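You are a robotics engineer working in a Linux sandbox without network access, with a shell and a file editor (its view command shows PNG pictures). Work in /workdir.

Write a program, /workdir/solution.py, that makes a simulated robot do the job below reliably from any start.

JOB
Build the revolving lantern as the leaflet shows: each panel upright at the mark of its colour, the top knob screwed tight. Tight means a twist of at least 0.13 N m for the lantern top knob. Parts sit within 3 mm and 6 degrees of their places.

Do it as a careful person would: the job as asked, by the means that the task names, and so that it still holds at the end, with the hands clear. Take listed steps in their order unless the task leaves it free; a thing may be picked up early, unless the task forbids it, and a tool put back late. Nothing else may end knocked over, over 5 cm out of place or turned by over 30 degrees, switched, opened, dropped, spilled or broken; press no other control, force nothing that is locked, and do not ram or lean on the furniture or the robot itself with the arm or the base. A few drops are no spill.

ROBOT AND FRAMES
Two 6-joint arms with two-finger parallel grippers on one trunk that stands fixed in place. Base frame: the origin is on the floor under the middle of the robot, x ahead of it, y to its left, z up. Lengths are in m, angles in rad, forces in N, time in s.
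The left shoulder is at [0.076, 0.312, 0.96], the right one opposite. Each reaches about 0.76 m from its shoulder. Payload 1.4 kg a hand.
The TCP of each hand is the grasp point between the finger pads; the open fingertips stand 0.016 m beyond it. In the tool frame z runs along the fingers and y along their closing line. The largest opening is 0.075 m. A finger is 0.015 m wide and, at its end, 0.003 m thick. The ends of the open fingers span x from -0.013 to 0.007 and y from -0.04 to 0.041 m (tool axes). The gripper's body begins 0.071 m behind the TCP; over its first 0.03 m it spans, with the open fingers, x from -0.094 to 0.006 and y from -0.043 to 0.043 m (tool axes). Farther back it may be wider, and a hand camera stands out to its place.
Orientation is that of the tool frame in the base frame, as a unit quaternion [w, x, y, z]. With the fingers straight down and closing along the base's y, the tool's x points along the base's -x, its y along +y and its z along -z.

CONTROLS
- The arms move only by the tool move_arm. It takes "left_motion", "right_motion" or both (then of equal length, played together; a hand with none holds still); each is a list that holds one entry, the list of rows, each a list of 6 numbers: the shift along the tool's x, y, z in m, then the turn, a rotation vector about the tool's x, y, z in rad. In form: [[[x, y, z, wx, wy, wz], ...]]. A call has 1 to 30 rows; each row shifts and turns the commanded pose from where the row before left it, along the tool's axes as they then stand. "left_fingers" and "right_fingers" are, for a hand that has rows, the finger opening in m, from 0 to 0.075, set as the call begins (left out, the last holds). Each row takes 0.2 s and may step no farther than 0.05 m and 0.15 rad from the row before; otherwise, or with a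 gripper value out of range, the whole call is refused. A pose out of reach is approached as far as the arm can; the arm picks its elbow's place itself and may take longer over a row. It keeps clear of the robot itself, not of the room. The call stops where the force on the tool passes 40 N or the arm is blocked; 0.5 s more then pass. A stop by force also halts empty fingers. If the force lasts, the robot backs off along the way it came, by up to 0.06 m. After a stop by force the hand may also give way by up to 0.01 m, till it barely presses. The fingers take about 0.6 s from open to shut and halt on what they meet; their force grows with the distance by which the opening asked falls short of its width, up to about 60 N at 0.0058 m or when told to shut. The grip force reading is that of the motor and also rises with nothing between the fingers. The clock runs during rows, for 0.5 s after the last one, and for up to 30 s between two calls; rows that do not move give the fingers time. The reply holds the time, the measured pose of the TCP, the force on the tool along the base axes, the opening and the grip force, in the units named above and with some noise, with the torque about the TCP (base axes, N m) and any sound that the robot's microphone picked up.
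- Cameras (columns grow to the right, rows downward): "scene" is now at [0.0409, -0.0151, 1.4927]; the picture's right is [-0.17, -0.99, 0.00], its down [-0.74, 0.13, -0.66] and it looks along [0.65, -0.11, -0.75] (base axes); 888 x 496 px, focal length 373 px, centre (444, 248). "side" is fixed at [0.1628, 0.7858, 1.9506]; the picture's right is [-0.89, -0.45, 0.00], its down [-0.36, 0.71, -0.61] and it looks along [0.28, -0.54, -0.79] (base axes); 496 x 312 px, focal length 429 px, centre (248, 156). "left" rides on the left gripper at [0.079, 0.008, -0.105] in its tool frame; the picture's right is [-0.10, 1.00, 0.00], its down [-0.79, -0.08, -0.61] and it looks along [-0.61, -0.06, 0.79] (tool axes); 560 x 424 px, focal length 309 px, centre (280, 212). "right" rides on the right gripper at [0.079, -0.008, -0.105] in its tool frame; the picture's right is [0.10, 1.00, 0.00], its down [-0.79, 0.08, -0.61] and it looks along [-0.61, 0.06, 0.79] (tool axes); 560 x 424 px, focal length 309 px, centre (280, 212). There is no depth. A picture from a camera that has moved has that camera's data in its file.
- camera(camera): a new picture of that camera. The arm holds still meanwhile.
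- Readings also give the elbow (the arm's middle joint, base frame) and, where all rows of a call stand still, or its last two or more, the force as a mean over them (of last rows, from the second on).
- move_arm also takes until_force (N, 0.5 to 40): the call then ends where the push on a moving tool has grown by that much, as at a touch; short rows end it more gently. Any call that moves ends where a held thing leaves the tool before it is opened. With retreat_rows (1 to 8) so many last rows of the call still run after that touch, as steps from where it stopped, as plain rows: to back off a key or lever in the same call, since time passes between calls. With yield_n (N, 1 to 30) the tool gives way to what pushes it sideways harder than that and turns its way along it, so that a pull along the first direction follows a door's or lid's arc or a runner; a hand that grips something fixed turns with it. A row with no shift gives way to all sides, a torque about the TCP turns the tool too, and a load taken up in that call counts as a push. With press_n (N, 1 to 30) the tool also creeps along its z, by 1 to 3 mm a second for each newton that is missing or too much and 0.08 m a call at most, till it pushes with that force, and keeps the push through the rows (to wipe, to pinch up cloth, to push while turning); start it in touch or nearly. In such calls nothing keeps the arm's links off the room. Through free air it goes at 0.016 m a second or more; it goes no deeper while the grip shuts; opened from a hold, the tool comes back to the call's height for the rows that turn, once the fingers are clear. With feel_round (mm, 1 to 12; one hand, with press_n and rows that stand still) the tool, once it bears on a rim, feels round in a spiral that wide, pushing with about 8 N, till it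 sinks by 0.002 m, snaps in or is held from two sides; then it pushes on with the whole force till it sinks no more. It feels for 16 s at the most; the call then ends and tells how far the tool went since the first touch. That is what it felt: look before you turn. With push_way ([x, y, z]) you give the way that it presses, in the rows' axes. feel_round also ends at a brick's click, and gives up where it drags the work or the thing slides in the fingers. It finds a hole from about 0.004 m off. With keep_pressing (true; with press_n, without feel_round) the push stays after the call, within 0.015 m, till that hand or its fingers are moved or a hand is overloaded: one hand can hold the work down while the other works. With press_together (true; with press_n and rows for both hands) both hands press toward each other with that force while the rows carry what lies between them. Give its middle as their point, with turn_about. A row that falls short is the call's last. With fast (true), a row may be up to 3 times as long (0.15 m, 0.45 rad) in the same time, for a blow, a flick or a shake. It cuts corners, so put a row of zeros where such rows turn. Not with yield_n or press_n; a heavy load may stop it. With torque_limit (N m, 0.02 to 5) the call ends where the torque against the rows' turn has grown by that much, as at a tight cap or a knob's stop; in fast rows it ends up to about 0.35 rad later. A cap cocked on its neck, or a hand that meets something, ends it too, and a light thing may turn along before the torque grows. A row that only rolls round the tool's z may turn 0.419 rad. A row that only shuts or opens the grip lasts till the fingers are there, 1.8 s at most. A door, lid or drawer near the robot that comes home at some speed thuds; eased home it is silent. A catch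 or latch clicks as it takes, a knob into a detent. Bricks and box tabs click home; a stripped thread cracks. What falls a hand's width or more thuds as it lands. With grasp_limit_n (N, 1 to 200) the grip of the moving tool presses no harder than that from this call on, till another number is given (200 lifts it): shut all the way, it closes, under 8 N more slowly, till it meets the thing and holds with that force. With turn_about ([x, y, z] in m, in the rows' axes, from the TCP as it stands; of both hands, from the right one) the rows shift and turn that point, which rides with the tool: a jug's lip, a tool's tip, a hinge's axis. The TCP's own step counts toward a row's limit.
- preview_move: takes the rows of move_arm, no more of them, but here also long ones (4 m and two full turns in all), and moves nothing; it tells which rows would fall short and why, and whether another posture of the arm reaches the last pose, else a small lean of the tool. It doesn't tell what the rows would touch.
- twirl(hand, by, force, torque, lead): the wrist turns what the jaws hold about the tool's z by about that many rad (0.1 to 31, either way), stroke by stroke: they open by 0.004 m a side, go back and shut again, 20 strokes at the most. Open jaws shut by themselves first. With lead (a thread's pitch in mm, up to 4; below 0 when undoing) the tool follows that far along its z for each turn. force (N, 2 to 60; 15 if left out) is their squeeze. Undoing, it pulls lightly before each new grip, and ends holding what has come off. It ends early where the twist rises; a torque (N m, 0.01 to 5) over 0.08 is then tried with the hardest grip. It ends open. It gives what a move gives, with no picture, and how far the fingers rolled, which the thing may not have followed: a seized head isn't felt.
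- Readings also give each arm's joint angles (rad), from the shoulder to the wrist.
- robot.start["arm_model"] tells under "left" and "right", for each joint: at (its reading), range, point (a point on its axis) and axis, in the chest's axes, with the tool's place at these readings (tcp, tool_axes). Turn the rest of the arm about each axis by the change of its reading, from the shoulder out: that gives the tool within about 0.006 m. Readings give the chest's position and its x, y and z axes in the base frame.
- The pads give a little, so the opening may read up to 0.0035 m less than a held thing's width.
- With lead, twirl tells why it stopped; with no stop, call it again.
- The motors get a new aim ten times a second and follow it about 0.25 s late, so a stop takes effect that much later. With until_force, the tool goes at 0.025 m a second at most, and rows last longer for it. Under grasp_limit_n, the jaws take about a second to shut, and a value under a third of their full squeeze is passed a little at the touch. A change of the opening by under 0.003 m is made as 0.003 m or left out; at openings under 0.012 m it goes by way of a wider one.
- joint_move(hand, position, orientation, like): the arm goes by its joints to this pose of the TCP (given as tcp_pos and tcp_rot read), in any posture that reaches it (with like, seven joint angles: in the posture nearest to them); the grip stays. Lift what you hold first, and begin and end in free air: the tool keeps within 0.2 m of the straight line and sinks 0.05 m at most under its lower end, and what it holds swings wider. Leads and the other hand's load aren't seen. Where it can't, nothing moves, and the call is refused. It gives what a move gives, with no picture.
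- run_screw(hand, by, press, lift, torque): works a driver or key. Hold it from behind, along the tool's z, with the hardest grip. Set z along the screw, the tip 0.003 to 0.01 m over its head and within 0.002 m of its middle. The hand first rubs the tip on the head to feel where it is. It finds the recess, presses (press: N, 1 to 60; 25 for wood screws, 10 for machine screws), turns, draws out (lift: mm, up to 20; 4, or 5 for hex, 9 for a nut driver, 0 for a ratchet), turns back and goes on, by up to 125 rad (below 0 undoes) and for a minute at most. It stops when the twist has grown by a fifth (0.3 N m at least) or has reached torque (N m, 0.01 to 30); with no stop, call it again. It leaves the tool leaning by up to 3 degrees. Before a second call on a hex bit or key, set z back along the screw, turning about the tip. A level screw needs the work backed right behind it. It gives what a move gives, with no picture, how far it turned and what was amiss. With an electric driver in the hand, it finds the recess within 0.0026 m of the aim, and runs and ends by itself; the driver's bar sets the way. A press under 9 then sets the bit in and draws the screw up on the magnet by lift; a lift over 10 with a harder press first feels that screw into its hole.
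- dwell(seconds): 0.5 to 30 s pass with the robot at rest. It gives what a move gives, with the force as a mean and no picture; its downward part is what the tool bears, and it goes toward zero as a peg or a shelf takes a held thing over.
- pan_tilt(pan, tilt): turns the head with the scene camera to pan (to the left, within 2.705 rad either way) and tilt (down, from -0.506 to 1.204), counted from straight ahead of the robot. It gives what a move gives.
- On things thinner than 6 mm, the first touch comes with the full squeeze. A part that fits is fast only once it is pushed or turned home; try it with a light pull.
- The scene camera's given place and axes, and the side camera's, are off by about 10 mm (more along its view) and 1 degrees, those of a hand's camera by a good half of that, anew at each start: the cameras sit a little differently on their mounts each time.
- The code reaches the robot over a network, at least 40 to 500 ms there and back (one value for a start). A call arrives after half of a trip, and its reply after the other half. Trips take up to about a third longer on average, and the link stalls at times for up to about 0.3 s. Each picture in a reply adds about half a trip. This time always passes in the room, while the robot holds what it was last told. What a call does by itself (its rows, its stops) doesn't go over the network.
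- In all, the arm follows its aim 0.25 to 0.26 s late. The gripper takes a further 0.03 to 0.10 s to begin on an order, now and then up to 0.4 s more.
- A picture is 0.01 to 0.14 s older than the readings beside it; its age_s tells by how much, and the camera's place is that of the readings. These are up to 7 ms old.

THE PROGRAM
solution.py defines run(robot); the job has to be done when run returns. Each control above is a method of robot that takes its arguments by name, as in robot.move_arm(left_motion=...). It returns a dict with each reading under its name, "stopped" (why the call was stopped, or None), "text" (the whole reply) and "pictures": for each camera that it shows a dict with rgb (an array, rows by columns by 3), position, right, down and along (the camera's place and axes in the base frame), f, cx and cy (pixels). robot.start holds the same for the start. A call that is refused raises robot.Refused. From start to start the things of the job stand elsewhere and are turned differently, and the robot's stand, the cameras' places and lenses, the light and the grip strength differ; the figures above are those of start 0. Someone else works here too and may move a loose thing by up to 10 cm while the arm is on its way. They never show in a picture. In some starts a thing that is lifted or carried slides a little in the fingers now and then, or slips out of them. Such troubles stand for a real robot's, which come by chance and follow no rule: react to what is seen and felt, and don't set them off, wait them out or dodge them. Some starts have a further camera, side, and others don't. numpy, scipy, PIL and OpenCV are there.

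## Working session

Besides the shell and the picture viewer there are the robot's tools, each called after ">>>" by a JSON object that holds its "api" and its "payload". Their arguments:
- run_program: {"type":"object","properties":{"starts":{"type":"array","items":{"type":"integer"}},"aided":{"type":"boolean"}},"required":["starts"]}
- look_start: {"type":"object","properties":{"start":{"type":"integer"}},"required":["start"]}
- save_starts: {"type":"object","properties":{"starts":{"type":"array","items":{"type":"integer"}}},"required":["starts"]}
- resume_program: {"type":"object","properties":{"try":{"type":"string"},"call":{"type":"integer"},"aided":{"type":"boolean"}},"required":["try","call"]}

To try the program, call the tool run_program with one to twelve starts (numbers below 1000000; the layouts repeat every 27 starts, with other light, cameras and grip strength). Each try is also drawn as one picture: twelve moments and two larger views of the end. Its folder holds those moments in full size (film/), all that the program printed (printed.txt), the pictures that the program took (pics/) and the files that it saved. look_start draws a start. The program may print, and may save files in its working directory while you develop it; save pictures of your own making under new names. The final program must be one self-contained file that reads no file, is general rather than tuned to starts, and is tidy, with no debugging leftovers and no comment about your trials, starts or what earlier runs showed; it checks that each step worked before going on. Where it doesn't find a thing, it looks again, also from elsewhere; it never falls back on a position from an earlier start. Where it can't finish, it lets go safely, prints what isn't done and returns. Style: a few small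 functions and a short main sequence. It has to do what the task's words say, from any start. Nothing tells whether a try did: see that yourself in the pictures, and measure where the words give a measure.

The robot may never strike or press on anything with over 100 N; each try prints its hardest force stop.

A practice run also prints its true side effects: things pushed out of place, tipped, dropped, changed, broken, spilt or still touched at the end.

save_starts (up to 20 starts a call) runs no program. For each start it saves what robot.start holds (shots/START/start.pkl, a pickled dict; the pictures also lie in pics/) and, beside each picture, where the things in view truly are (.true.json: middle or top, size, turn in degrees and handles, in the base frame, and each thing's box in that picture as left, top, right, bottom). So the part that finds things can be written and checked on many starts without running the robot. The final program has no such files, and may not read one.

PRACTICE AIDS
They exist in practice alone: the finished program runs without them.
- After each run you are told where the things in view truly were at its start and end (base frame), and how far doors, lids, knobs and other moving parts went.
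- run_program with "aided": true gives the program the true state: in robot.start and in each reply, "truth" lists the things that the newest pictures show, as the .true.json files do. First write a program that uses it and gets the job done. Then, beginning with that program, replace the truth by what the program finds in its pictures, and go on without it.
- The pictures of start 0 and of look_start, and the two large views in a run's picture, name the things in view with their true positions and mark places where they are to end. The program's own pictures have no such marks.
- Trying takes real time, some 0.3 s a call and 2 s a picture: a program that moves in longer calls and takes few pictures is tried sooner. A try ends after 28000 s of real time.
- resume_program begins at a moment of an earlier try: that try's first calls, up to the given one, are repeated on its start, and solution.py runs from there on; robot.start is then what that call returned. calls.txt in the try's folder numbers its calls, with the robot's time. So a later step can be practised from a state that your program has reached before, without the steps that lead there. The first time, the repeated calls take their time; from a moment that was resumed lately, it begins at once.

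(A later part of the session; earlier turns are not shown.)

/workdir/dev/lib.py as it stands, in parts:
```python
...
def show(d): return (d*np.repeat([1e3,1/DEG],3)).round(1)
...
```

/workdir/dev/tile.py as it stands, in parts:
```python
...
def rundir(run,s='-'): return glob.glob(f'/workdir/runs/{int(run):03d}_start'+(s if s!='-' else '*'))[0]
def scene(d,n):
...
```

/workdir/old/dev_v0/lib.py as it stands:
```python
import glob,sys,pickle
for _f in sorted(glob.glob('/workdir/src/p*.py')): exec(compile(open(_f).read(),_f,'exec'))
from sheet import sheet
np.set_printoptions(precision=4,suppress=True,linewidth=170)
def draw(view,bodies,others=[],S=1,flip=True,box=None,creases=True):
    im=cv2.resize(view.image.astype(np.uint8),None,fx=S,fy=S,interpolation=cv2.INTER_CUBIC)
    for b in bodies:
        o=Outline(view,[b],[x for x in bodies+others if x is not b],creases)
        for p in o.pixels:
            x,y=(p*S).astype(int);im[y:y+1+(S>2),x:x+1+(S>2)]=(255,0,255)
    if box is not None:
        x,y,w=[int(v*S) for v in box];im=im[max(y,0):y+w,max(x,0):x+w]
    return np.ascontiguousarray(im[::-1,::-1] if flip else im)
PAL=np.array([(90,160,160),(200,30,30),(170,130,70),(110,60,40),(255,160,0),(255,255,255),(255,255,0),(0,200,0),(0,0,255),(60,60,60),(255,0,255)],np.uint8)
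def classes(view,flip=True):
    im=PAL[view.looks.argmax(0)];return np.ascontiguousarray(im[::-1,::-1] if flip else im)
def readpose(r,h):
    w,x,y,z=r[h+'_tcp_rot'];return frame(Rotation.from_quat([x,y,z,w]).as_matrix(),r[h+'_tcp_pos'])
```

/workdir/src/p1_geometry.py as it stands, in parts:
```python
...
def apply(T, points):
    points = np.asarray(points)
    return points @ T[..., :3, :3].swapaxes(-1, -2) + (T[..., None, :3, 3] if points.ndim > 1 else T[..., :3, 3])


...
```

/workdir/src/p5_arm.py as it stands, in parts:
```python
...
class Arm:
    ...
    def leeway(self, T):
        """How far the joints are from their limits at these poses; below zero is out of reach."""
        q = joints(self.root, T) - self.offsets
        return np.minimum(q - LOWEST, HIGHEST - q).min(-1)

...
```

```bash
cd /workdir; echo 35; sed -n '/== seated/,$p' runs/029_start35/printed.txt | cut -c1-150 | head -44; echo 30; sed -n '/== round/,$p' runs/029_start30/printed.txt | cut -c1-150 | awk '/z 168.[0-7]/{f=1} f' | head -62
```

```text
35
== seated: call 272, 558 s, cpu 58
   seen True 0.91 knob 0.67 z 168.4 [ 0.3449 -0.0332] 86.4 TRUE ([0.346, -0.043, 0.83], 84.0, 0) (-159.0, 168.0, 184.0, 201.0)
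shut 569 [ -0.3   0.4 188.5] roll -1.895 lag -0.001 F [1.3 1.6 1.4] T [-0.02  0.01  0.07] Troll 0.16 w 0.0246 57.7 | 
press 570 [ -0.3   0.5 188.3] roll -1.895 lag -0.001 F [1.7 3.2 3.3] T [-0.16  0.18  0.01] Troll 0.17 w 0.0246 57.8 | 
 more 572 [ -0.4   0.6 188.3] roll -1.889 lag 0.022 F [0.7 0.5 2.3] T [-0.15  0.24  0.19] Troll 0.22 w 0.0246 58.3 | 
 more 573 [ -0.7   0.7 188.3] roll -1.864 lag 0.029 F [-1.  -1.1  1.2] T [-0.08  0.16  0.2 ] Troll 0.14 w 0.0246 58.0 | 
 more 574 [ -0.4   0.8 188.4] roll -1.828 lag 0.023 F [-0.2 -1.   1.3] T [0.   0.04 0.23] Troll 0.19 w 0.0246 58.4 | 
   seen True 0.93 knob 0.69 z 168.4 [ 0.3452 -0.0337] 83.0 TRUE ([0.346, -0.044, 0.83], 81.0, 0) (-162.0, 168.0, 184.0, 201.0)
 more 576 [ -0.1   1.2 188.6] roll -1.803 lag 0.029 F [-1.  -1.1  0.9] T [-0.07  0.12  0.22] Troll 0.16 w 0.0246 58.0 | 
 more 577 [  0.    1.3 188.5] roll -1.761 lag 0.018 F [-2.6 -2.1  2.2] T [ 0.11 -0.14  0.25] Troll 0.11 w 0.0246 58.1 | 
 more 578 [  0.5   1.9 188.6] roll -1.738 lag 0.029 F [ 0.1 -1.7  1.8] T [-0.14  0.21  0.25] Troll 0.19 w 0.0246 58.0 | 
   seen True 0.94 knob 0.65 z 168.4 [ 0.3443 -0.033 ] 78.9 TRUE ([0.346, -0.044, 0.83], 77.0, 0) (-167.0, 168.0, 184.0, 201.0)
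 more 580 [  0.2   0.9 188.6] roll -1.705 lag 0.026 F [-0.3 -1.6  2.1] T [-0.08  0.16  0.19] Troll 0.12 w 0.0246 58.1 | 
 more 581 [ -0.6   0.5 188.6] roll -1.682 lag 0.032 F [-1.5 -1.5  1.7] T [-0.03  0.1   0.25] Troll 0.16 w 0.0246 57.6 | 
 more 582 [ -0.4   0.3 188.5] roll -1.644 lag 0.025 F [-2.  -1.4  1.8] T [-0.02 -0.02  0.19] Troll 0.09 w 0.0246 58.1 | 
   seen True 0.94 knob 0.61 z 168.3 [ 0.3448 -0.0338] 74.1 TRUE ([0.346, -0.044, 0.83], 72.0, 0) (-171.0, 168.0, 184.0, 201.0)
 more 584 [  0.2   0.9 188.5] roll -1.632 lag 0.042 F [-2.3 -0.6  1.2] T [-0.13  0.01  0.27] Troll 0.19 w 0.0246 58.6 | 
 more 585 [ -0.3   0.3 188.6] roll -1.583 lag 0.022 F [-0.9 -0.4  1.2] T [-0.12  0.03  0.18] Troll 0.14 w 0.0246 58.4 | 
 more 586 [ -0.3   0.4 188.6] roll -1.569 lag 0.037 F [-1.5 -1.4  0.7] T [-0.08  0.04  0.29] Troll 0.20 w 0.0246 58.5 | 
   seen True 0.95 knob 0.65 z 168.3 [ 0.3448 -0.0343] 71.1 TRUE ([0.346, -0.045, 0.83], 70.0, 0) (-174.0, 168.0, 184.0, 201.0)
open 589 [  0.6   1.8 188.6] roll -1.536 lag 0.008 F [-2.  -2.8 -1.2] T [0.   0.01 0.06] Troll -0.09 w 0.0476 0.1 | 
   seen True 0.96 knob 0.65 z 168.5 [ 0.3443 -0.0342] 70.3 TRUE ([0.346, -0.044, 0.83], 69.0, 0) (-175.0, 168.0, 184.0, 201.0)
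   seen True 0.92 knob 0.67 z 168.6 [ 0.3452 -0.0347] 70.5 TRUE ([0.346, -0.044, 0.83], 69.0, 0) (-175.0, 168.0, 184.0, 201.0)
shut 594 [ -0.2   0.  188.4] roll -1.902 lag -0.001 F [1.  2.7 0.3] T [-0.18  0.05 -0.06] Troll 0.07 w 0.0246 57.9 | 
press 596 [ -0.2   0.  188. ] roll -1.902 lag 0.002 F [1.7 2.9 6.7] T [-0.47  0.19 -0.08] Troll 0.07 w 0.0246 58.2 | 
 more 597 [  0.1  -0.  187.9] roll -1.893 lag 0.026 F [0.  0.1 5.6] T [-0.2   0.1   0.19] Troll 0.19 w 0.0242 58.4 | 
 more 598 [  0.   -0.1 187.7] roll -1.882 lag 0.045 F [0.6 0.5 7.1] T [-0.04  0.06  0.34] Troll 0.37 w 0.0242 58.1 | 
 more 599 [ -0.    0.1 187.6] roll -1.859 lag 0.054 F [-1.4 -1.1  5.6] T [-0.06  0.1   0.44] Troll 0.37 w 0.0242 57.9 | 
   seen True 0.95 knob 0.70 z 168.6 [ 0.3447 -0.0342] 70.1 TRUE ([0.346, -0.044, 0.83], 69.0, 0) (-175.0, 168.0, 184.0, 201.0)
 more 601 [ -0.3  -0.2 188.3] roll -1.820 lag 0.047 F [-1.8 -0.9  4.5] T [-0.26  0.26  0.36] Troll 0.29 w 0.0242 57.7 | 
 more 602 [ -0.2  -0.3 188.3] roll -1.796 lag 0.053 F [-1.4 -1.2  6.4] T [-0.13  0.14  0.41] Troll 0.33 w 0.0242 58.0 | 
 more 604 [ -0.1   0.1 188.2] roll -1.773 lag 0.062 F [-1.1 -2.4  5.5] T [-0.03  0.02  0.55] Troll 0.43 w 0.0242 58.1 | 
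   seen True 0.95 knob 0.64 z 168.6 [ 0.3447 -0.0338] 69.1 TRUE ([0.346, -0.044, 0.83], 68.0, 0) (-176.0, 168.0, 184.0, 201.0)
 more 605 [ -0.3  -0.2 188.3] roll -1.733 lag 0.054 F [-2.8 -1.3  5.8] T [-0.22  0.13  0.39] Troll 0.28 w 0.0242 58.1 | 
 more 606 [ -0.3  -0.3 188.1] roll -1.713 lag 0.063 F [-2.8 -2.   5.8] T [-0.04 -0.05  0.52] Troll 0.38 w 0.0242 58.2 | 
 more 608 [ -0.3  -0.1 188.1] roll -1.677 lag 0.059 F [-0.5  0.9  6.2] T [-0.19  0.11  0.5 ] Troll 0.52 w 0.0246 58.2 | 
   seen True 0.95 knob 0.64 z 168.5 [ 0.3449 -0.034 ] 68.1 TRUE ([0.347, -0.045, 0.83], 67.0, 0) (-177.0, 168.0, 184.0, 201.0)
 more 609 [ -0.3   0.4 187.9] roll -1.648 lag 0.061 F [-1.5 -0.5  4.3] T [-0.32  0.22  0.4 ] Troll 0.34 w 0.0246 58.0 | 
 more 610 [ -0.9  -0.9 188. ] roll -1.611 lag 0.050 F [-0.2 -0.6  5.1] T [-0.08  0.16  0.42] Troll 0.39 w 0.0246 57.7 | 
 more 612 [ -1.1  -1.3 187.8] roll -1.589 lag 0.057 F [-1.2 -1.   4.3] T [-0.2   0.15  0.45] Troll 0.38 w 0.0246 57.9 | 
   seen True 0.96 knob 0.67 z 168.4 [ 0.3461 -0.0354] 64.6 TRUE ([0.348, -0.046, 0.83], 63.0, 0) (179.0, 168.0, 184.0, 201.0)
 more 613 [ -0.3   0.1 187.7] roll -1.558 lag 0.056 F [-1.6 -2.4  4.9] T [-0.24  0.21  0.38] Troll 0.25 w 0.0246 58.6 | 
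 more 614 [ -0.5   0.  187.6] roll -1.523 lag 0.052 F [-1.1 -2.   5.2] T [-0.19  0.22  0.39] Troll 0.29 w 0.0246 58.0 | 
 more 616 [ -0.5   0.  187.5] roll -1.494 lag 0.053 F [-1.1 -1.9  4.7] T [-0.17  0.16  0.39] Troll 0.30 w 0.0246 57.6 | 
30
   seen True 0.89 knob 0.70 z 168.7 [ 0.3789 -0.0649] 173.8 TRUE ([0.38, -0.055, 0.83], 176.0, 0) (92.0, 168.0, 185.0, 201.0)
['stopped in row 6 (right hand): the torque grew by the amount asked; the commanded pose is now the measured one']
    the right arm stopped: stopped in row 6 (right hand): the torque grew by the amount asked; the commanded pose is now the measured one
 seg 526 [  1.    1.6 188.4] roll -0.538 lag 0.000 F [1.  0.7 0.9] T [ 0.01  0.03 -0.06] Troll -0.03 w 0.0245 26.5 | ; stopped in row 6 (right hand): 
   seen True 0.92 knob 0.76 z 168.6 [ 0.3795 -0.0669] 174.4 TRUE ([0.38, -0.056, 0.83], 177.0, 0) (52.0, 168.0, 184.0, 201.0)
open 528 [  0.5   0.  187.5] roll -0.537 lag 0.000 F [1.1 1.  0.3] T [-0.01  0.03  0.02] Troll 0.05 w 0.0476 0.1 | 
   seen True 0.94 knob 0.72 z 168.6 [ 0.3781 -0.0651] 174.6 TRUE ([0.38, -0.056, 0.83], 177.0, 0) (52.0, 168.0, 184.0, 201.0)
shut 535 [  0.4   0.  188.1] roll -1.884 lag 0.001 F [-1.7 -1.7 -0.2] T [-0.03 -0.07  0.05] Troll -0.05 w 0.0245 27.9 | 
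['stopped in row 3 (right hand): the torque grew by the amount asked; the commanded pose is now the measured one']
    the right arm stopped: stopped in row 3 (right hand): the torque grew by the amount asked; the commanded pose is now the measured one
 seg 536 [  1.1  -0.4 187.8] roll -1.835 lag 0.000 F [2.1 4.1 2.2] T [ 0.03  0.04 -0.13] Troll 0.07 w 0.0245 27.8 | ; stopped in row 3 (right hand): t
   seen True 0.94 knob 0.66 z 168.6 [ 0.3786 -0.065 ] 174.4 TRUE ([0.38, -0.056, 0.83], 177.0, 0) (52.0, 168.0, 184.0, 201.0)
open 538 [  1.6  -1.  187.9] roll -1.834 lag 0.002 F [-0.5  0.7 -0.9] T [ 0.02  0.01 -0.04] Troll -0.03 w 0.0466 0.1 | 
== seated: call 266, 538 s, cpu 51
   seen True 0.92 knob 0.68 z 168.6 [ 0.3786 -0.0653] 174.4 TRUE ([0.38, -0.056, 0.83], 177.0, 0) (52.0, 168.0, 184.0, 201.0)
shut 542 [ -0.    0.3 188. ] roll -1.895 lag 0.011 F [-0.7 -0.6 -0.7] T [ 0.18 -0.17  0.  ] Troll -0.04 w 0.0241 57.2 | 
press 544 [  0.4   0.2 187.8] roll -1.893 lag 0.013 F [-0.7  0.5  2.1] T [-0.09  0.11  0.09] Troll 0.09 w 0.0241 57.0 | 
 more 545 [  0.4   0.4 187.9] roll -1.884 lag 0.034 F [1.4 0.7 2.6] T [-0.17  0.21  0.28] Troll 0.34 w 0.0241 56.9 | 
 more 546 [ -0.    1.5 187.9] roll -1.859 lag 0.038 F [-1.4 -2.2  0. ] T [-0.13  0.06  0.23] Troll 0.12 w 0.0241 57.7 | 
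 more 548 [  0.6   1.  187.8] roll -1.818 lag 0.030 F [-0.5 -1.9  0.6] T [-0.08  0.04  0.18] Troll 0.10 w 0.0241 56.8 | 
   seen True 0.92 knob 0.81 z 168.6 [ 0.3781 -0.0656] 170.3 TRUE ([0.379, -0.057, 0.83], 173.0, 0) (48.0, 168.0, 184.0, 201.0)
 more 549 [  0.5   0.3 188.3] roll -1.792 lag 0.034 F [-2.3 -2.1  0.1] T [ 0.02 -0.24  0.17] Troll 0.04 w 0.0241 56.9 | 
 more 550 [  0.6  -0.2 188.3] roll -1.755 lag 0.028 F [-1.5 -2.6  0.2] T [ 0.03 -0.11  0.2 ] Troll 0.07 w 0.0241 56.9 | 
 more 552 [  0.8  -0.5 188.5] roll -1.726 lag 0.032 F [-1.  -1.7  1.1] T [-0.08  0.11  0.18] Troll 0.09 w 0.0241 57.4 | 
   seen True 0.93 knob 0.77 z 168.5 [ 0.3774 -0.0655] 165.4 TRUE ([0.378, -0.055, 0.83], 168.0, 0) (43.0, 168.0, 184.0, 201.0)
 more 554 [  0.3   0.  188.4] roll -1.704 lag 0.041 F [-1.2 -1.9  1.3] T [-0.02  0.07  0.24] Troll 0.14 w 0.0241 57.0 | 
 more 555 [  0.2  -0.2 188.3] roll -1.672 lag 0.038 F [-2.6 -1.8  0. ] T [-0.1   0.03  0.24] Troll 0.10 w 0.0241 57.3 | 
 more 556 [ -0.3  -0.6 188.4] roll -1.651 lag 0.047 F [-1.3 -2.2  0. ] T [-0.07  0.01  0.23] Troll 0.12 w 0.0241 56.6 | 
   seen True 0.94 knob 0.73 z 168.4 [ 0.3788 -0.0645] 161.4 TRUE ([0.379, -0.055, 0.83], 164.0, 0) (39.0, 168.0, 184.0, 201.0)
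open 559 [  0.2   0.2 188.8] roll -1.627 lag 0.024 F [-1.3 -1.1 -0.9] T [ 0.02 -0.01  0.08] Troll 0.01 w 0.0473 0.1 | 
   seen True 0.94 knob 0.73 z 168.5 [ 0.3788 -0.0648] 160.7 TRUE ([0.379, -0.054, 0.83], 163.0, 0) (38.0, 168.0, 184.0, 201.0)
   seen True 0.92 knob 0.79 z 168.5 [ 0.3786 -0.0642] 160.9 TRUE ([0.379, -0.054, 0.83], 163.0, 0) (38.0, 168.0, 184.0, 201.0)
shut 566 [  0.    0.4 187.7] roll -1.886 lag 0.009 F [-1.  -0.5 -0.1] T [ 0.09 -0.09  0.04] Troll -0.00 w 0.0241 57.0 | 
press 568 [  0.1   0.1 186.6] roll -1.887 lag 0.012 F [0.5 3.1 7.4] T [-0.19  0.2   0.01] Troll 0.14 w 0.0238 57.4 | 
 more 569 [  0.2   0.3 186.5] roll -1.880 lag 0.036 F [-3.2 -2.3  4.8] T [-0.05  0.05  0.19] Troll 0.03 w 0.0238 56.9 | 
 more 570 [  0.2   0.3 186.4] roll -1.862 lag 0.050 F [-2.5 -3.5  3.4] T [-0.03  0.06  0.33] Troll 0.14 w 0.0238 56.4 | 
 more 572 [  0.5  -0.2 186.2] roll -1.836 lag 0.056 F [-5.9 -7.   2.5] T [ 0.25 -0.11  0.34] Troll -0.06 w 0.0238 57.1 | 
   seen True 0.92 knob 0.80 z 168.5 [ 0.3787 -0.0642] 160.5 TRUE ([0.38, -0.054, 0.83], 163.0, 0) (38.0, 168.0, 184.0, 201.0)
 more 574 [  0.5   0.2 187.9] roll -1.803 lag 0.053 F [-2.4 -2.7  4.3] T [-0.17  0.11  0.3 ] Troll 0.14 w 0.0238 56.3 | 
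 more 575 [  0.4   0.2 187.9] roll -1.777 lag 0.059 F [-1.6 -0.4  5. ] T [-0.14  0.08  0.34] Troll 0.28 w 0.0238 57.0 | 
 more 576 [  0.3   0.1 187.8] roll -1.748 lag 0.061 F [-3.4 -2.4  3.8] T [-0.15  0.11  0.36] Troll 0.19 w 0.0238 56.7 | 
   seen True 0.93 knob 0.72 z 168.4 [ 0.3789 -0.0641] 160.2 TRUE ([0.38, -0.054, 0.83], 163.0, 0) (38.0, 168.0, 184.0, 201.0)
 more 578 [  0.6  -0.1 187.4] roll -1.715 lag 0.059 F [-2.1 -1.2  4.2] T [-0.16  0.04  0.36] Troll 0.26 w 0.0241 57.2 | 
 more 579 [  0.6   0.1 187.2] roll -1.680 lag 0.054 F [-2.9 -1.6  4.2] T [-0.06  0.02  0.4 ] Troll 0.26 w 0.0241 57.2 | 
 more 580 [  0.2  -0.2 187.1] roll -1.652 lag 0.058 F [-3.4 -2.2  3.7] T [-0.06 -0.02  0.43] Troll 0.26 w 0.0241 57.0 | 
   seen True 0.94 knob 0.77 z 168.4 [ 0.379  -0.0642] 159.6 TRUE ([0.38, -0.054, 0.83], 162.0, 0) (37.0, 168.0, 184.0, 201.0)
 more 582 [  0.3  -0.3 187.5] roll -1.618 lag 0.055 F [-1.6 -0.7  4.1] T [-0.18  0.18  0.36] Troll 0.29 w 0.0241 57.0 | 
 more 583 [ -0.3  -1.1 187.3] roll -1.597 lag 0.064 F [-1.3 -1.3  5.4] T [-0.18  0.13  0.33] Troll 0.25 w 0.0241 57.1 | 
 more 584 [ -0.8  -1.4 187. ] roll -1.566 lag 0.062 F [-1.8 -0.8  3.8] T [-0.25  0.1   0.36] Troll 0.28 w 0.0241 57.0 | 
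   seen True 0.94 knob 0.76 z 168.3 [ 0.3817 -0.0626] 157.2 TRUE ([0.383, -0.053, 0.83], 160.0, 0) (35.0, 168.0, 184.0, 201.0)
 more 586 [  0.7  -0.1 187. ] roll -1.543 lag 0.069 F [-1.6 -2.9  4. ] T [-0.19  0.13  0.44] Troll 0.30 w 0.0241 57.6 | 
 more 587 [  0.1  -0.4 187.2] roll -1.508 lag 0.064 F [-2.4 -1.5  3.2] T [-0.15  0.1   0.39] Troll 0.27 w 0.0241 56.5 | 
 more 589 [  0.2  -0.1 187.3] roll -1.483 lag 0.067 F [-2.6 -2.   3.8] T [-0.21  0.07  0.4 ] Troll 0.26 w 0.0241 57.1 | 
   seen True 0.96 knob 0.74 z 168.3 [ 0.3836 -0.0627] 154.2 TRUE ([0.384, -0.053, 0.83], 157.0, 1) (32.0, 168.0, 185.0, 201.0)
 more 590 [  0.5  -0.3 187. ] roll -1.454 lag 0.067 F [-2.3 -1.2  3.9] T [-0.17  0.11  0.41] Troll 0.30 w 0.0241 57.2 | 
 more 592 [  0.1  -0.5 187.1] roll -1.424 lag 0.066 F [-1.2 -1.2  3.8] T [-0.17  0.08  0.44] Troll 0.37 w 0.0245 56.7 | 
 more 593 [ -0.1  -0.5 187.1] roll -1.390 lag 0.063 F [-3.6 -1.8  3.2] T [-0.13  0.11  0.4 ] Troll 0.22 w 0.0245 57.0 | 
   seen True 0.94 knob 0.74 z 168.3 [ 0.3855 -0.0625] 150.5 TRUE ([0.385, -0.053, 0.83], 153.0, 1) (28.0, 168.0, 185.0, 201.0)
 more 595 [  0.8   0.1 186.9] roll -1.367 lag 0.069 F [0.5 0.8 5.5] T [-0.19  0.17  0.48] Troll 0.52 w 0.0245 56.8 | 
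 more 596 [  0.8   0.2 186.9] roll -1.338 lag 0.069 F [-1.   0.6  4.9] T [-0.3   0.07  0.39] Troll 0.36 w 0.0245 56.7 | 
 more 597 [  0.9   0.4 186.7] roll -1.308 lag 0.069 F [-0.8 -1.5  3.2] T [-0.21  0.07  0.42] Troll 0.36 w 0.0245 56.6 | 
   seen True 0.91 knob 0.72 z 168.2 [ 0.3854 -0.0626] 149.7 TRUE ([0.385, -0.053, 0.83], 152.0, 1) (27.0, 168.0, 185.0, 201.0)
```

```bash
cd /workdir; for s in 33 44; do tail -4 runs/029_start$s/views.txt; tail -12 runs/029_start$s/calls.txt | tr '\n' ';'; echo; grep -v "^  sight\|^  poke\|^ \[" runs/029_start$s/printed.txt | cut -c1-150 | grep -v "TRUE\|down"; done
```

```text
157 sight red call 581
158 look over call 584
159 reach roof call 586
160 watch call 595
585 1036.3 s move_arm;586 1036.3 s camera;587 1037.5 s move_arm;588 1039.5 s move_arm;589 1041.3 s move_arm;590 1043.1 s move_arm;591 1044.8 s move_arm;592 1046.0 s move_arm;593 1047.2 s move_arm;594 1051.6 s move_arm;595 1051.7 s camera;596 1057.0 s move_arm;
calibration 3.7 [array([ 0.8, -0.1,  0.8,  0.6, -4.3, -0.3]), array([-1.1,  0.2,  0.7,  3.3, -1.4,  0.5])] [ 0.4453 -0.0053  0.74  ] -175.521805361607
head [ -6.8   9.8 -16.2   0.5   0.6   0.1]
 inspect stand True 0.94 [ 0.   1.5 -6.1  0.4 -0.1 -0.4]
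 inspect rack True 0.92 [ 1.4 -6.4 -3.8 -0.4  0.   0.3]
 inspect roof True 0.98 [-0.5  4.  -3.2  0.2 -0.5 -0. ]
 inspect drum True 0.94 [ 2.1  3.6 -0.4 -0.2 -0.7  6.2]
 inspect light True 0.98 [ 1.   2.1 -2.3  0.2 -0.1  0.4]
 inspect knob True 0.9 [ 0.7  1.3 -2.1 -1.2  0.1  0. ]
head [11.8 -0.7  4.  -0.1 -0.8 -0. ]
== survey: call 48, 134 s, cpu 31
regrasp knob right 25 25 lean 90 [ 0.48 -0.44] True
 reach knob right tilt 25 change [ 0.1  0.5 -0.5 -0.7 -0.2 -1.4] 0.89
 inspect knob True 0.77 [  0.5  -8.4   2.2 -10.4   0.4   0.3]
regrasp knob right 20 50 lean 20 [ 0.36 -0.5 ] False
 reach knob right tilt 20 change [ 0.6 -0.9  1.  -0.4 -0.3  1.2] 0.84
 inspect knob True 0.6 [ -1.5   3.   -4.   26.3   7.6 149.2]
shift [80.1 58.7  0.   0.   0.  -9.5] 0.01
 reach base right tilt 20 change [-2.  -1.4 -0.   0.1 -0.4  0.2] 0.95
 inspect base True 0.96 [ 1.8 -1.2  1.   0.  -0.  -1.1]
 reach light left tilt 45 change [ 0.9  1.2  0.8 -0.5 -0.2 -0.2] 0.87
== light: call 121, 272 s, cpu 47
 reach drum left tilt 55 change [ 0.2 -1.  -1.2  2.4  0.2  2.1] 0.68
== drum: call 193, 375 s, cpu 59
 reach post 1 left tilt 20 change [-0.1  2.9  4.2 -0.1  0.2 -0.3] 0.94
== post 1: call 243, 462 s, cpu 70
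 reach post 2 left tilt 40 change [ 1.8  0.3 -0.8 -0.5 -0.8 -0.1] 0.95
== post 2: call 285, 531 s, cpu 79
 reach post 3 left tilt 15 change [ 4.2 -1.3  0.2  0.1 -1.1  1.5] 0.92
== post 3: call 345, 628 s, cpu 93
 reach post 4 left tilt 10 change [ 0.3 -1.1  0.9  0.1 -2.5  0. ] 0.7
== post 4: call 375, 682 s, cpu 105
 reach green right tilt 30 change [-1.8 -2.   5.6  3.9 -0.1 -1.8] 0.91
== green: call 426, 762 s, cpu 118
 reach yellow right tilt 30 change [ 0.9 -6.8  0.4 -1.7  0.1  0.6] 0.86
== yellow: call 481, 854 s, cpu 137
 reach blue right tilt 35 change [-0.2  0.3 -0.4 -0.1 -0.1  0. ] 0.94
== blue: call 527, 929 s, cpu 148
 reach red right tilt 30 change [-0.7  0.1 -1.6 -0.9 -0.2  0.4] 0.89
== red: call 581, 1016 s, cpu 166
 reach roof left tilt 35 change [ 0.5  0.5  2.7 -0.4  0.1 -0.1] 0.92
Trying again: the left arm finds no free way.
Trying again: the left arm finds no free way.
Trying again: the left arm finds no free way.
Trying again: the left arm finds no free way.
Trying again: the left arm finds no free way.
FAILED roof
150 sight red call 546
151 look over call 549
152 reach roof call 551
153 watch call 558
548 1105.1 s move_arm;549 1105.3 s camera;550 1111.1 s move_arm;551 1111.3 s camera;552 1112.7 s move_arm;553 1115.0 s move_arm;554 1116.9 s move_arm;555 1118.6 s move_arm;556 1119.9 s move_arm;557 1124.2 s move_arm;558 1124.4 s camera;559 1129.7 s move_arm;
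calibration 2.7 [array([ 0.3,  0.9, -0.4,  0.9, -0.2,  1.8]), array([-0.3,  0.1,  0.3,  0.3, -0.3, -0.8])] [ 0.4977 -0.0503  0.74  ] -111.308490085275
head [ 8.2  7.6 -2.8  0.4  0.2  0.9]
 inspect stand True 0.94 [-0.4 -0.5 -7.8  0.9 -0.  -0.9]
 inspect rack True 0.91 [-3.  -8.  -3.6 -0.  -0.2  0.3]
 inspect roof True 0.99 [ 2.   2.4 -4.7  0.3 -0.7 -0.1]
 inspect drum True 0.92 [-0.2 -0.4 -1.  -0.1 -0.2  0.2]
 inspect light True 0.98 [-1.1  4.6 -6.4  0.4  0.2  3.2]
 inspect knob True 0.89 [-1.2 -0.1  0.8  4.1  0.3  0. ]
head [ 12.7 -13.5  -3.2  -0.8  -0.8  -0. ]
== survey: call 50, 169 s, cpu 47
regrasp knob right 5 5 lean 90 [ 0.36 -0.24] False
 reach knob right tilt 5 change [ 1.1  0.6 -0.6 -0.2  0.2  2.7] 0.77
 inspect knob True 0.83 [-3.7 -3.8 -2.1  1.3  0.8  0.2]
regrasp knob right 35 35 lean 20 [ 0.36 -0.5 ] False
 reach knob right tilt 35 change [-0.5  0.1 -2.6  0.2 -0.5 -0.3] 0.83
 inspect knob True 0.39 [ -5.8  -2.9  -2.1  26.1   7.3 146.5]
shift [ 75.1 -97.1   0.    0.    0.   16.3] 0.01
 reach base right tilt 25 change [-1.6 -1.4  1.1 -0.1 -0.4 -0.1] 0.88
 inspect base True 0.9 [-0.8 -0.3  0.7 -0.1  0.1 -5. ]
 reach light left tilt 45 change [ 1.9  2.3  3.3 -1.4  0.2 -1.2] 0.89
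== light: call 119, 318 s, cpu 68
 reach drum right tilt 45 change [-0.4 -2.   1.9 -0.9  0.1 -0.8] 0.82
  wiggled -3 [ 1.4  0.6  3.6 -0.  -0.7 -0.5]
== drum: call 161, 394 s, cpu 76
 reach post 1 right tilt 45 change [-4.2 -0.1  2.8 -0.  -0.3 -1.1] 0.91
Trying again: there is no place to watch from.
== post 1: call 194, 468 s, cpu 86
 reach post 2 left tilt 25 change [ 8.5  3.8  3.5 -0.3 -0.9  1. ] 0.93
== post 2: call 245, 553 s, cpu 97
 reach post 3 left tilt 10 change [ 1.9  0.4  0.8 -0.2 -0.2  0.1] 0.86
== post 3: call 295, 639 s, cpu 108
 reach post 4 left tilt 25 change [-0.9 -0.2  0.  -0.4  0.3 -0.3] 0.97
== post 4: call 325, 700 s, cpu 122
 reach green right tilt 40 change [ 1.1 -2.1  3.4  3.3 -0.2 -2.5] 0.87
== green: call 379, 794 s, cpu 133
 reach yellow right tilt 30 change [ 2.2  1.6  0.8  1.9 -0.  -1.7] 0.89
== yellow: call 432, 894 s, cpu 155
 reach blue right tilt 40 change [-1.4 -0.2 -0.3 -0.4 -0.1  0.4] 0.94
== blue: call 491, 997 s, cpu 177
 reach red right tilt 45 change [-1.6  0.4 -1.  -0.3 -0.1  0.5] 0.87
== red: call 546, 1091 s, cpu 190
 reach roof left tilt 40 change [ 3.5  1.8  4.4 -0.1  0.1 -0.1] 0.96
Trying again: the left arm finds no free way.
Trying again: the left arm finds no free way.
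Trying again: the left arm finds no free way.
Trying again: the left arm finds no free way.
Trying again: the left arm finds no free way.
FAILED roof
```

View /workdir/runs/029_start44/film.png

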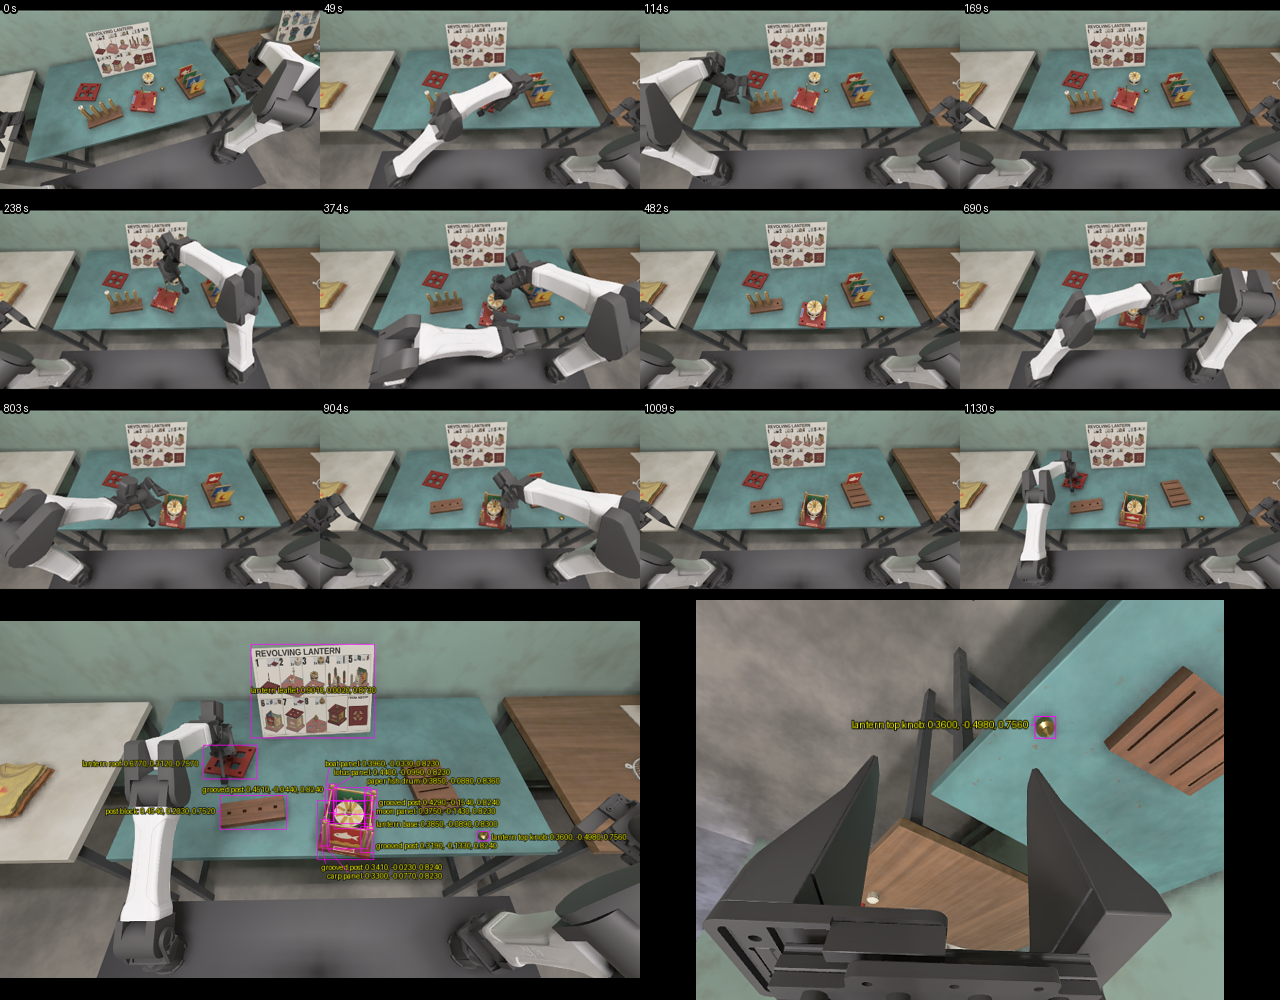

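```bash
cd /workdir/dev; cat > /tmp/t32.py <<'E'
import sys;sys.path.insert(0,'/workdir/dev')
from tile import *
for s,a,b in (('33',159,160),('44',152,153)):
    d=rundir(29,s)
    k,v,c=scene(d,a);r0=c.things['roof'].pose;h0=c.arms[0].pose
    k,v,c=scene(d,b);r1=c.things['roof'].pose;h1=c.arms[0].pose
    print(s,'roof moved',show(gap(r0,r1)),'lowest',(apply(r1,SHAPES['roof'].corners)[:,2].min()-.74)*1e3,'q',c.arms[0].q, 'leeway',c.arms[0].leeway(h1),c.arms[0].width)
    print([ (t['centre'],t['tilt'],t['foot_top_z']) for t in k['truth'] if 'roof' in t['name']])
E
python3 /tmp/t32.py; grep -c stopped ../runs/029_start30/printed.txt;  sed -n '/== round/,$p' ../runs/029_start30/printed.txt | grep " seg" | awk '{print $0}' | cut -c1-125 | head -30 | tail -14
```

```text
33 roof moved [-3.7  9.9  2.5  1.9  1.   0.2] lowest -2.566686286173625 q [-0.0909  1.1397  0.9731  0.4689  0.1342 -0.1826] leeway 0.553091826375455 0.0229
[([0.656, 0.27, 0.755], 1, [0.74, 0.769])]
44 roof moved [-0.8  8.9  5.1  2.1  0.4 -0.1] lowest -2.749293067141112 q [-0.0011  1.1679  0.9558  0.3699  0.1471 -0.1706] leeway 0.5357768277299007 0.0215
[([0.676, 0.312, 0.756], 2, [0.741, 0.772])]
7
 seg 442 [  0.2   1.8 187.6] roll -1.242 lag 0.008 F [-4.  -3.2  0.5] T [-0.13  0.24  0.13] Troll -0.09 w 0.0248 27.8 | 
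 seg 444 [  1.7   0.8 188.7] roll -0.508 lag 0.008 F [-8.5 -7.4  0.5] T [ 0.1  -0.08  0.12] Troll -0.11 w 0.0248 27.6 | 
 seg 446 [  1.2   0.2 189. ] roll 0.083 lag 0.010 F [5.4 5.1 5.2] T [-0.04  0.13  0.06] Troll -0.01 w 0.0248 27.5 | 
 seg 448 [  1.4  -0.9 188.1] roll 0.679 lag 0.007 F [2.  2.  4.2] T [-0.13 -0.01  0.04] Troll -0.06 w 0.0248 27.1 | 
 seg 451 [  0.3  -1.4 188. ] roll 1.292 lag 0.011 F [-1.  -0.1  1.7] T [0.04 0.07 0.08] Troll 0.11 w 0.0248 27.4 | 
 seg 453 [ -0.9  -0.9 188. ] roll 1.946 lag 0.011 F [3.5 1.  4.7] T [-0.11 -0.06  0.03] Troll -0.13 w 0.0248 27.6 | 
 seg 469 [  0.5   1.6 187. ] roll -1.239 lag 0.007 F [-7.5 -7.9 -0.1] T [ 0.13 -0.02  0.09] Troll -0.35 w 0.0245 27.3 | 
 seg 471 [  0.9   3.4 188.1] roll -0.506 lag 0.006 F [-4.7 -3.5  0.5] T [-0.11  0.    0.08] Troll -0.05 w 0.0245 27.1 | 
 seg 473 [  2.4   0.8 187.8] roll 0.086 lag 0.010 F [-5.7 -6.  -0.2] T [0.17 0.03 0.09] Troll 0.19 w 0.0245 27.0 | 
 seg 476 [  2.1  -0.3 187.7] roll 0.682 lag 0.006 F [-5.  -2.9  0.6] T [0.   0.   0.08] Troll 0.23 w 0.0245 27.2 | 
 seg 478 [  1.2  -1.9 187.6] roll 1.294 lag 0.009 F [6.1 5.5 4.7] T [-0.23  0.06  0.06] Troll -0.30 w 0.0245 26.9 | 
 seg 480 [ -0.1  -2.4 187. ] roll 1.947 lag 0.013 F [-6.1 -1.4  0.5] T [-0.1  -0.06  0.11] Troll 0.38 w 0.0245 26.7 | 
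 seg 495 [  1.1   0.9 188.7] roll -1.238 lag 0.008 F [-1.8 -3.1  0.2] T [-0.07  0.18  0.1 ] Troll -0.03 w 0.0245 27.1 | 
 seg 498 [  0.4   0.7 189.5] roll -0.506 lag 0.008 F [-7.1 -6.4 -0.7] T [0.01 0.05 0.07] Troll -0.11 w 0.0245 27.5 | 
```

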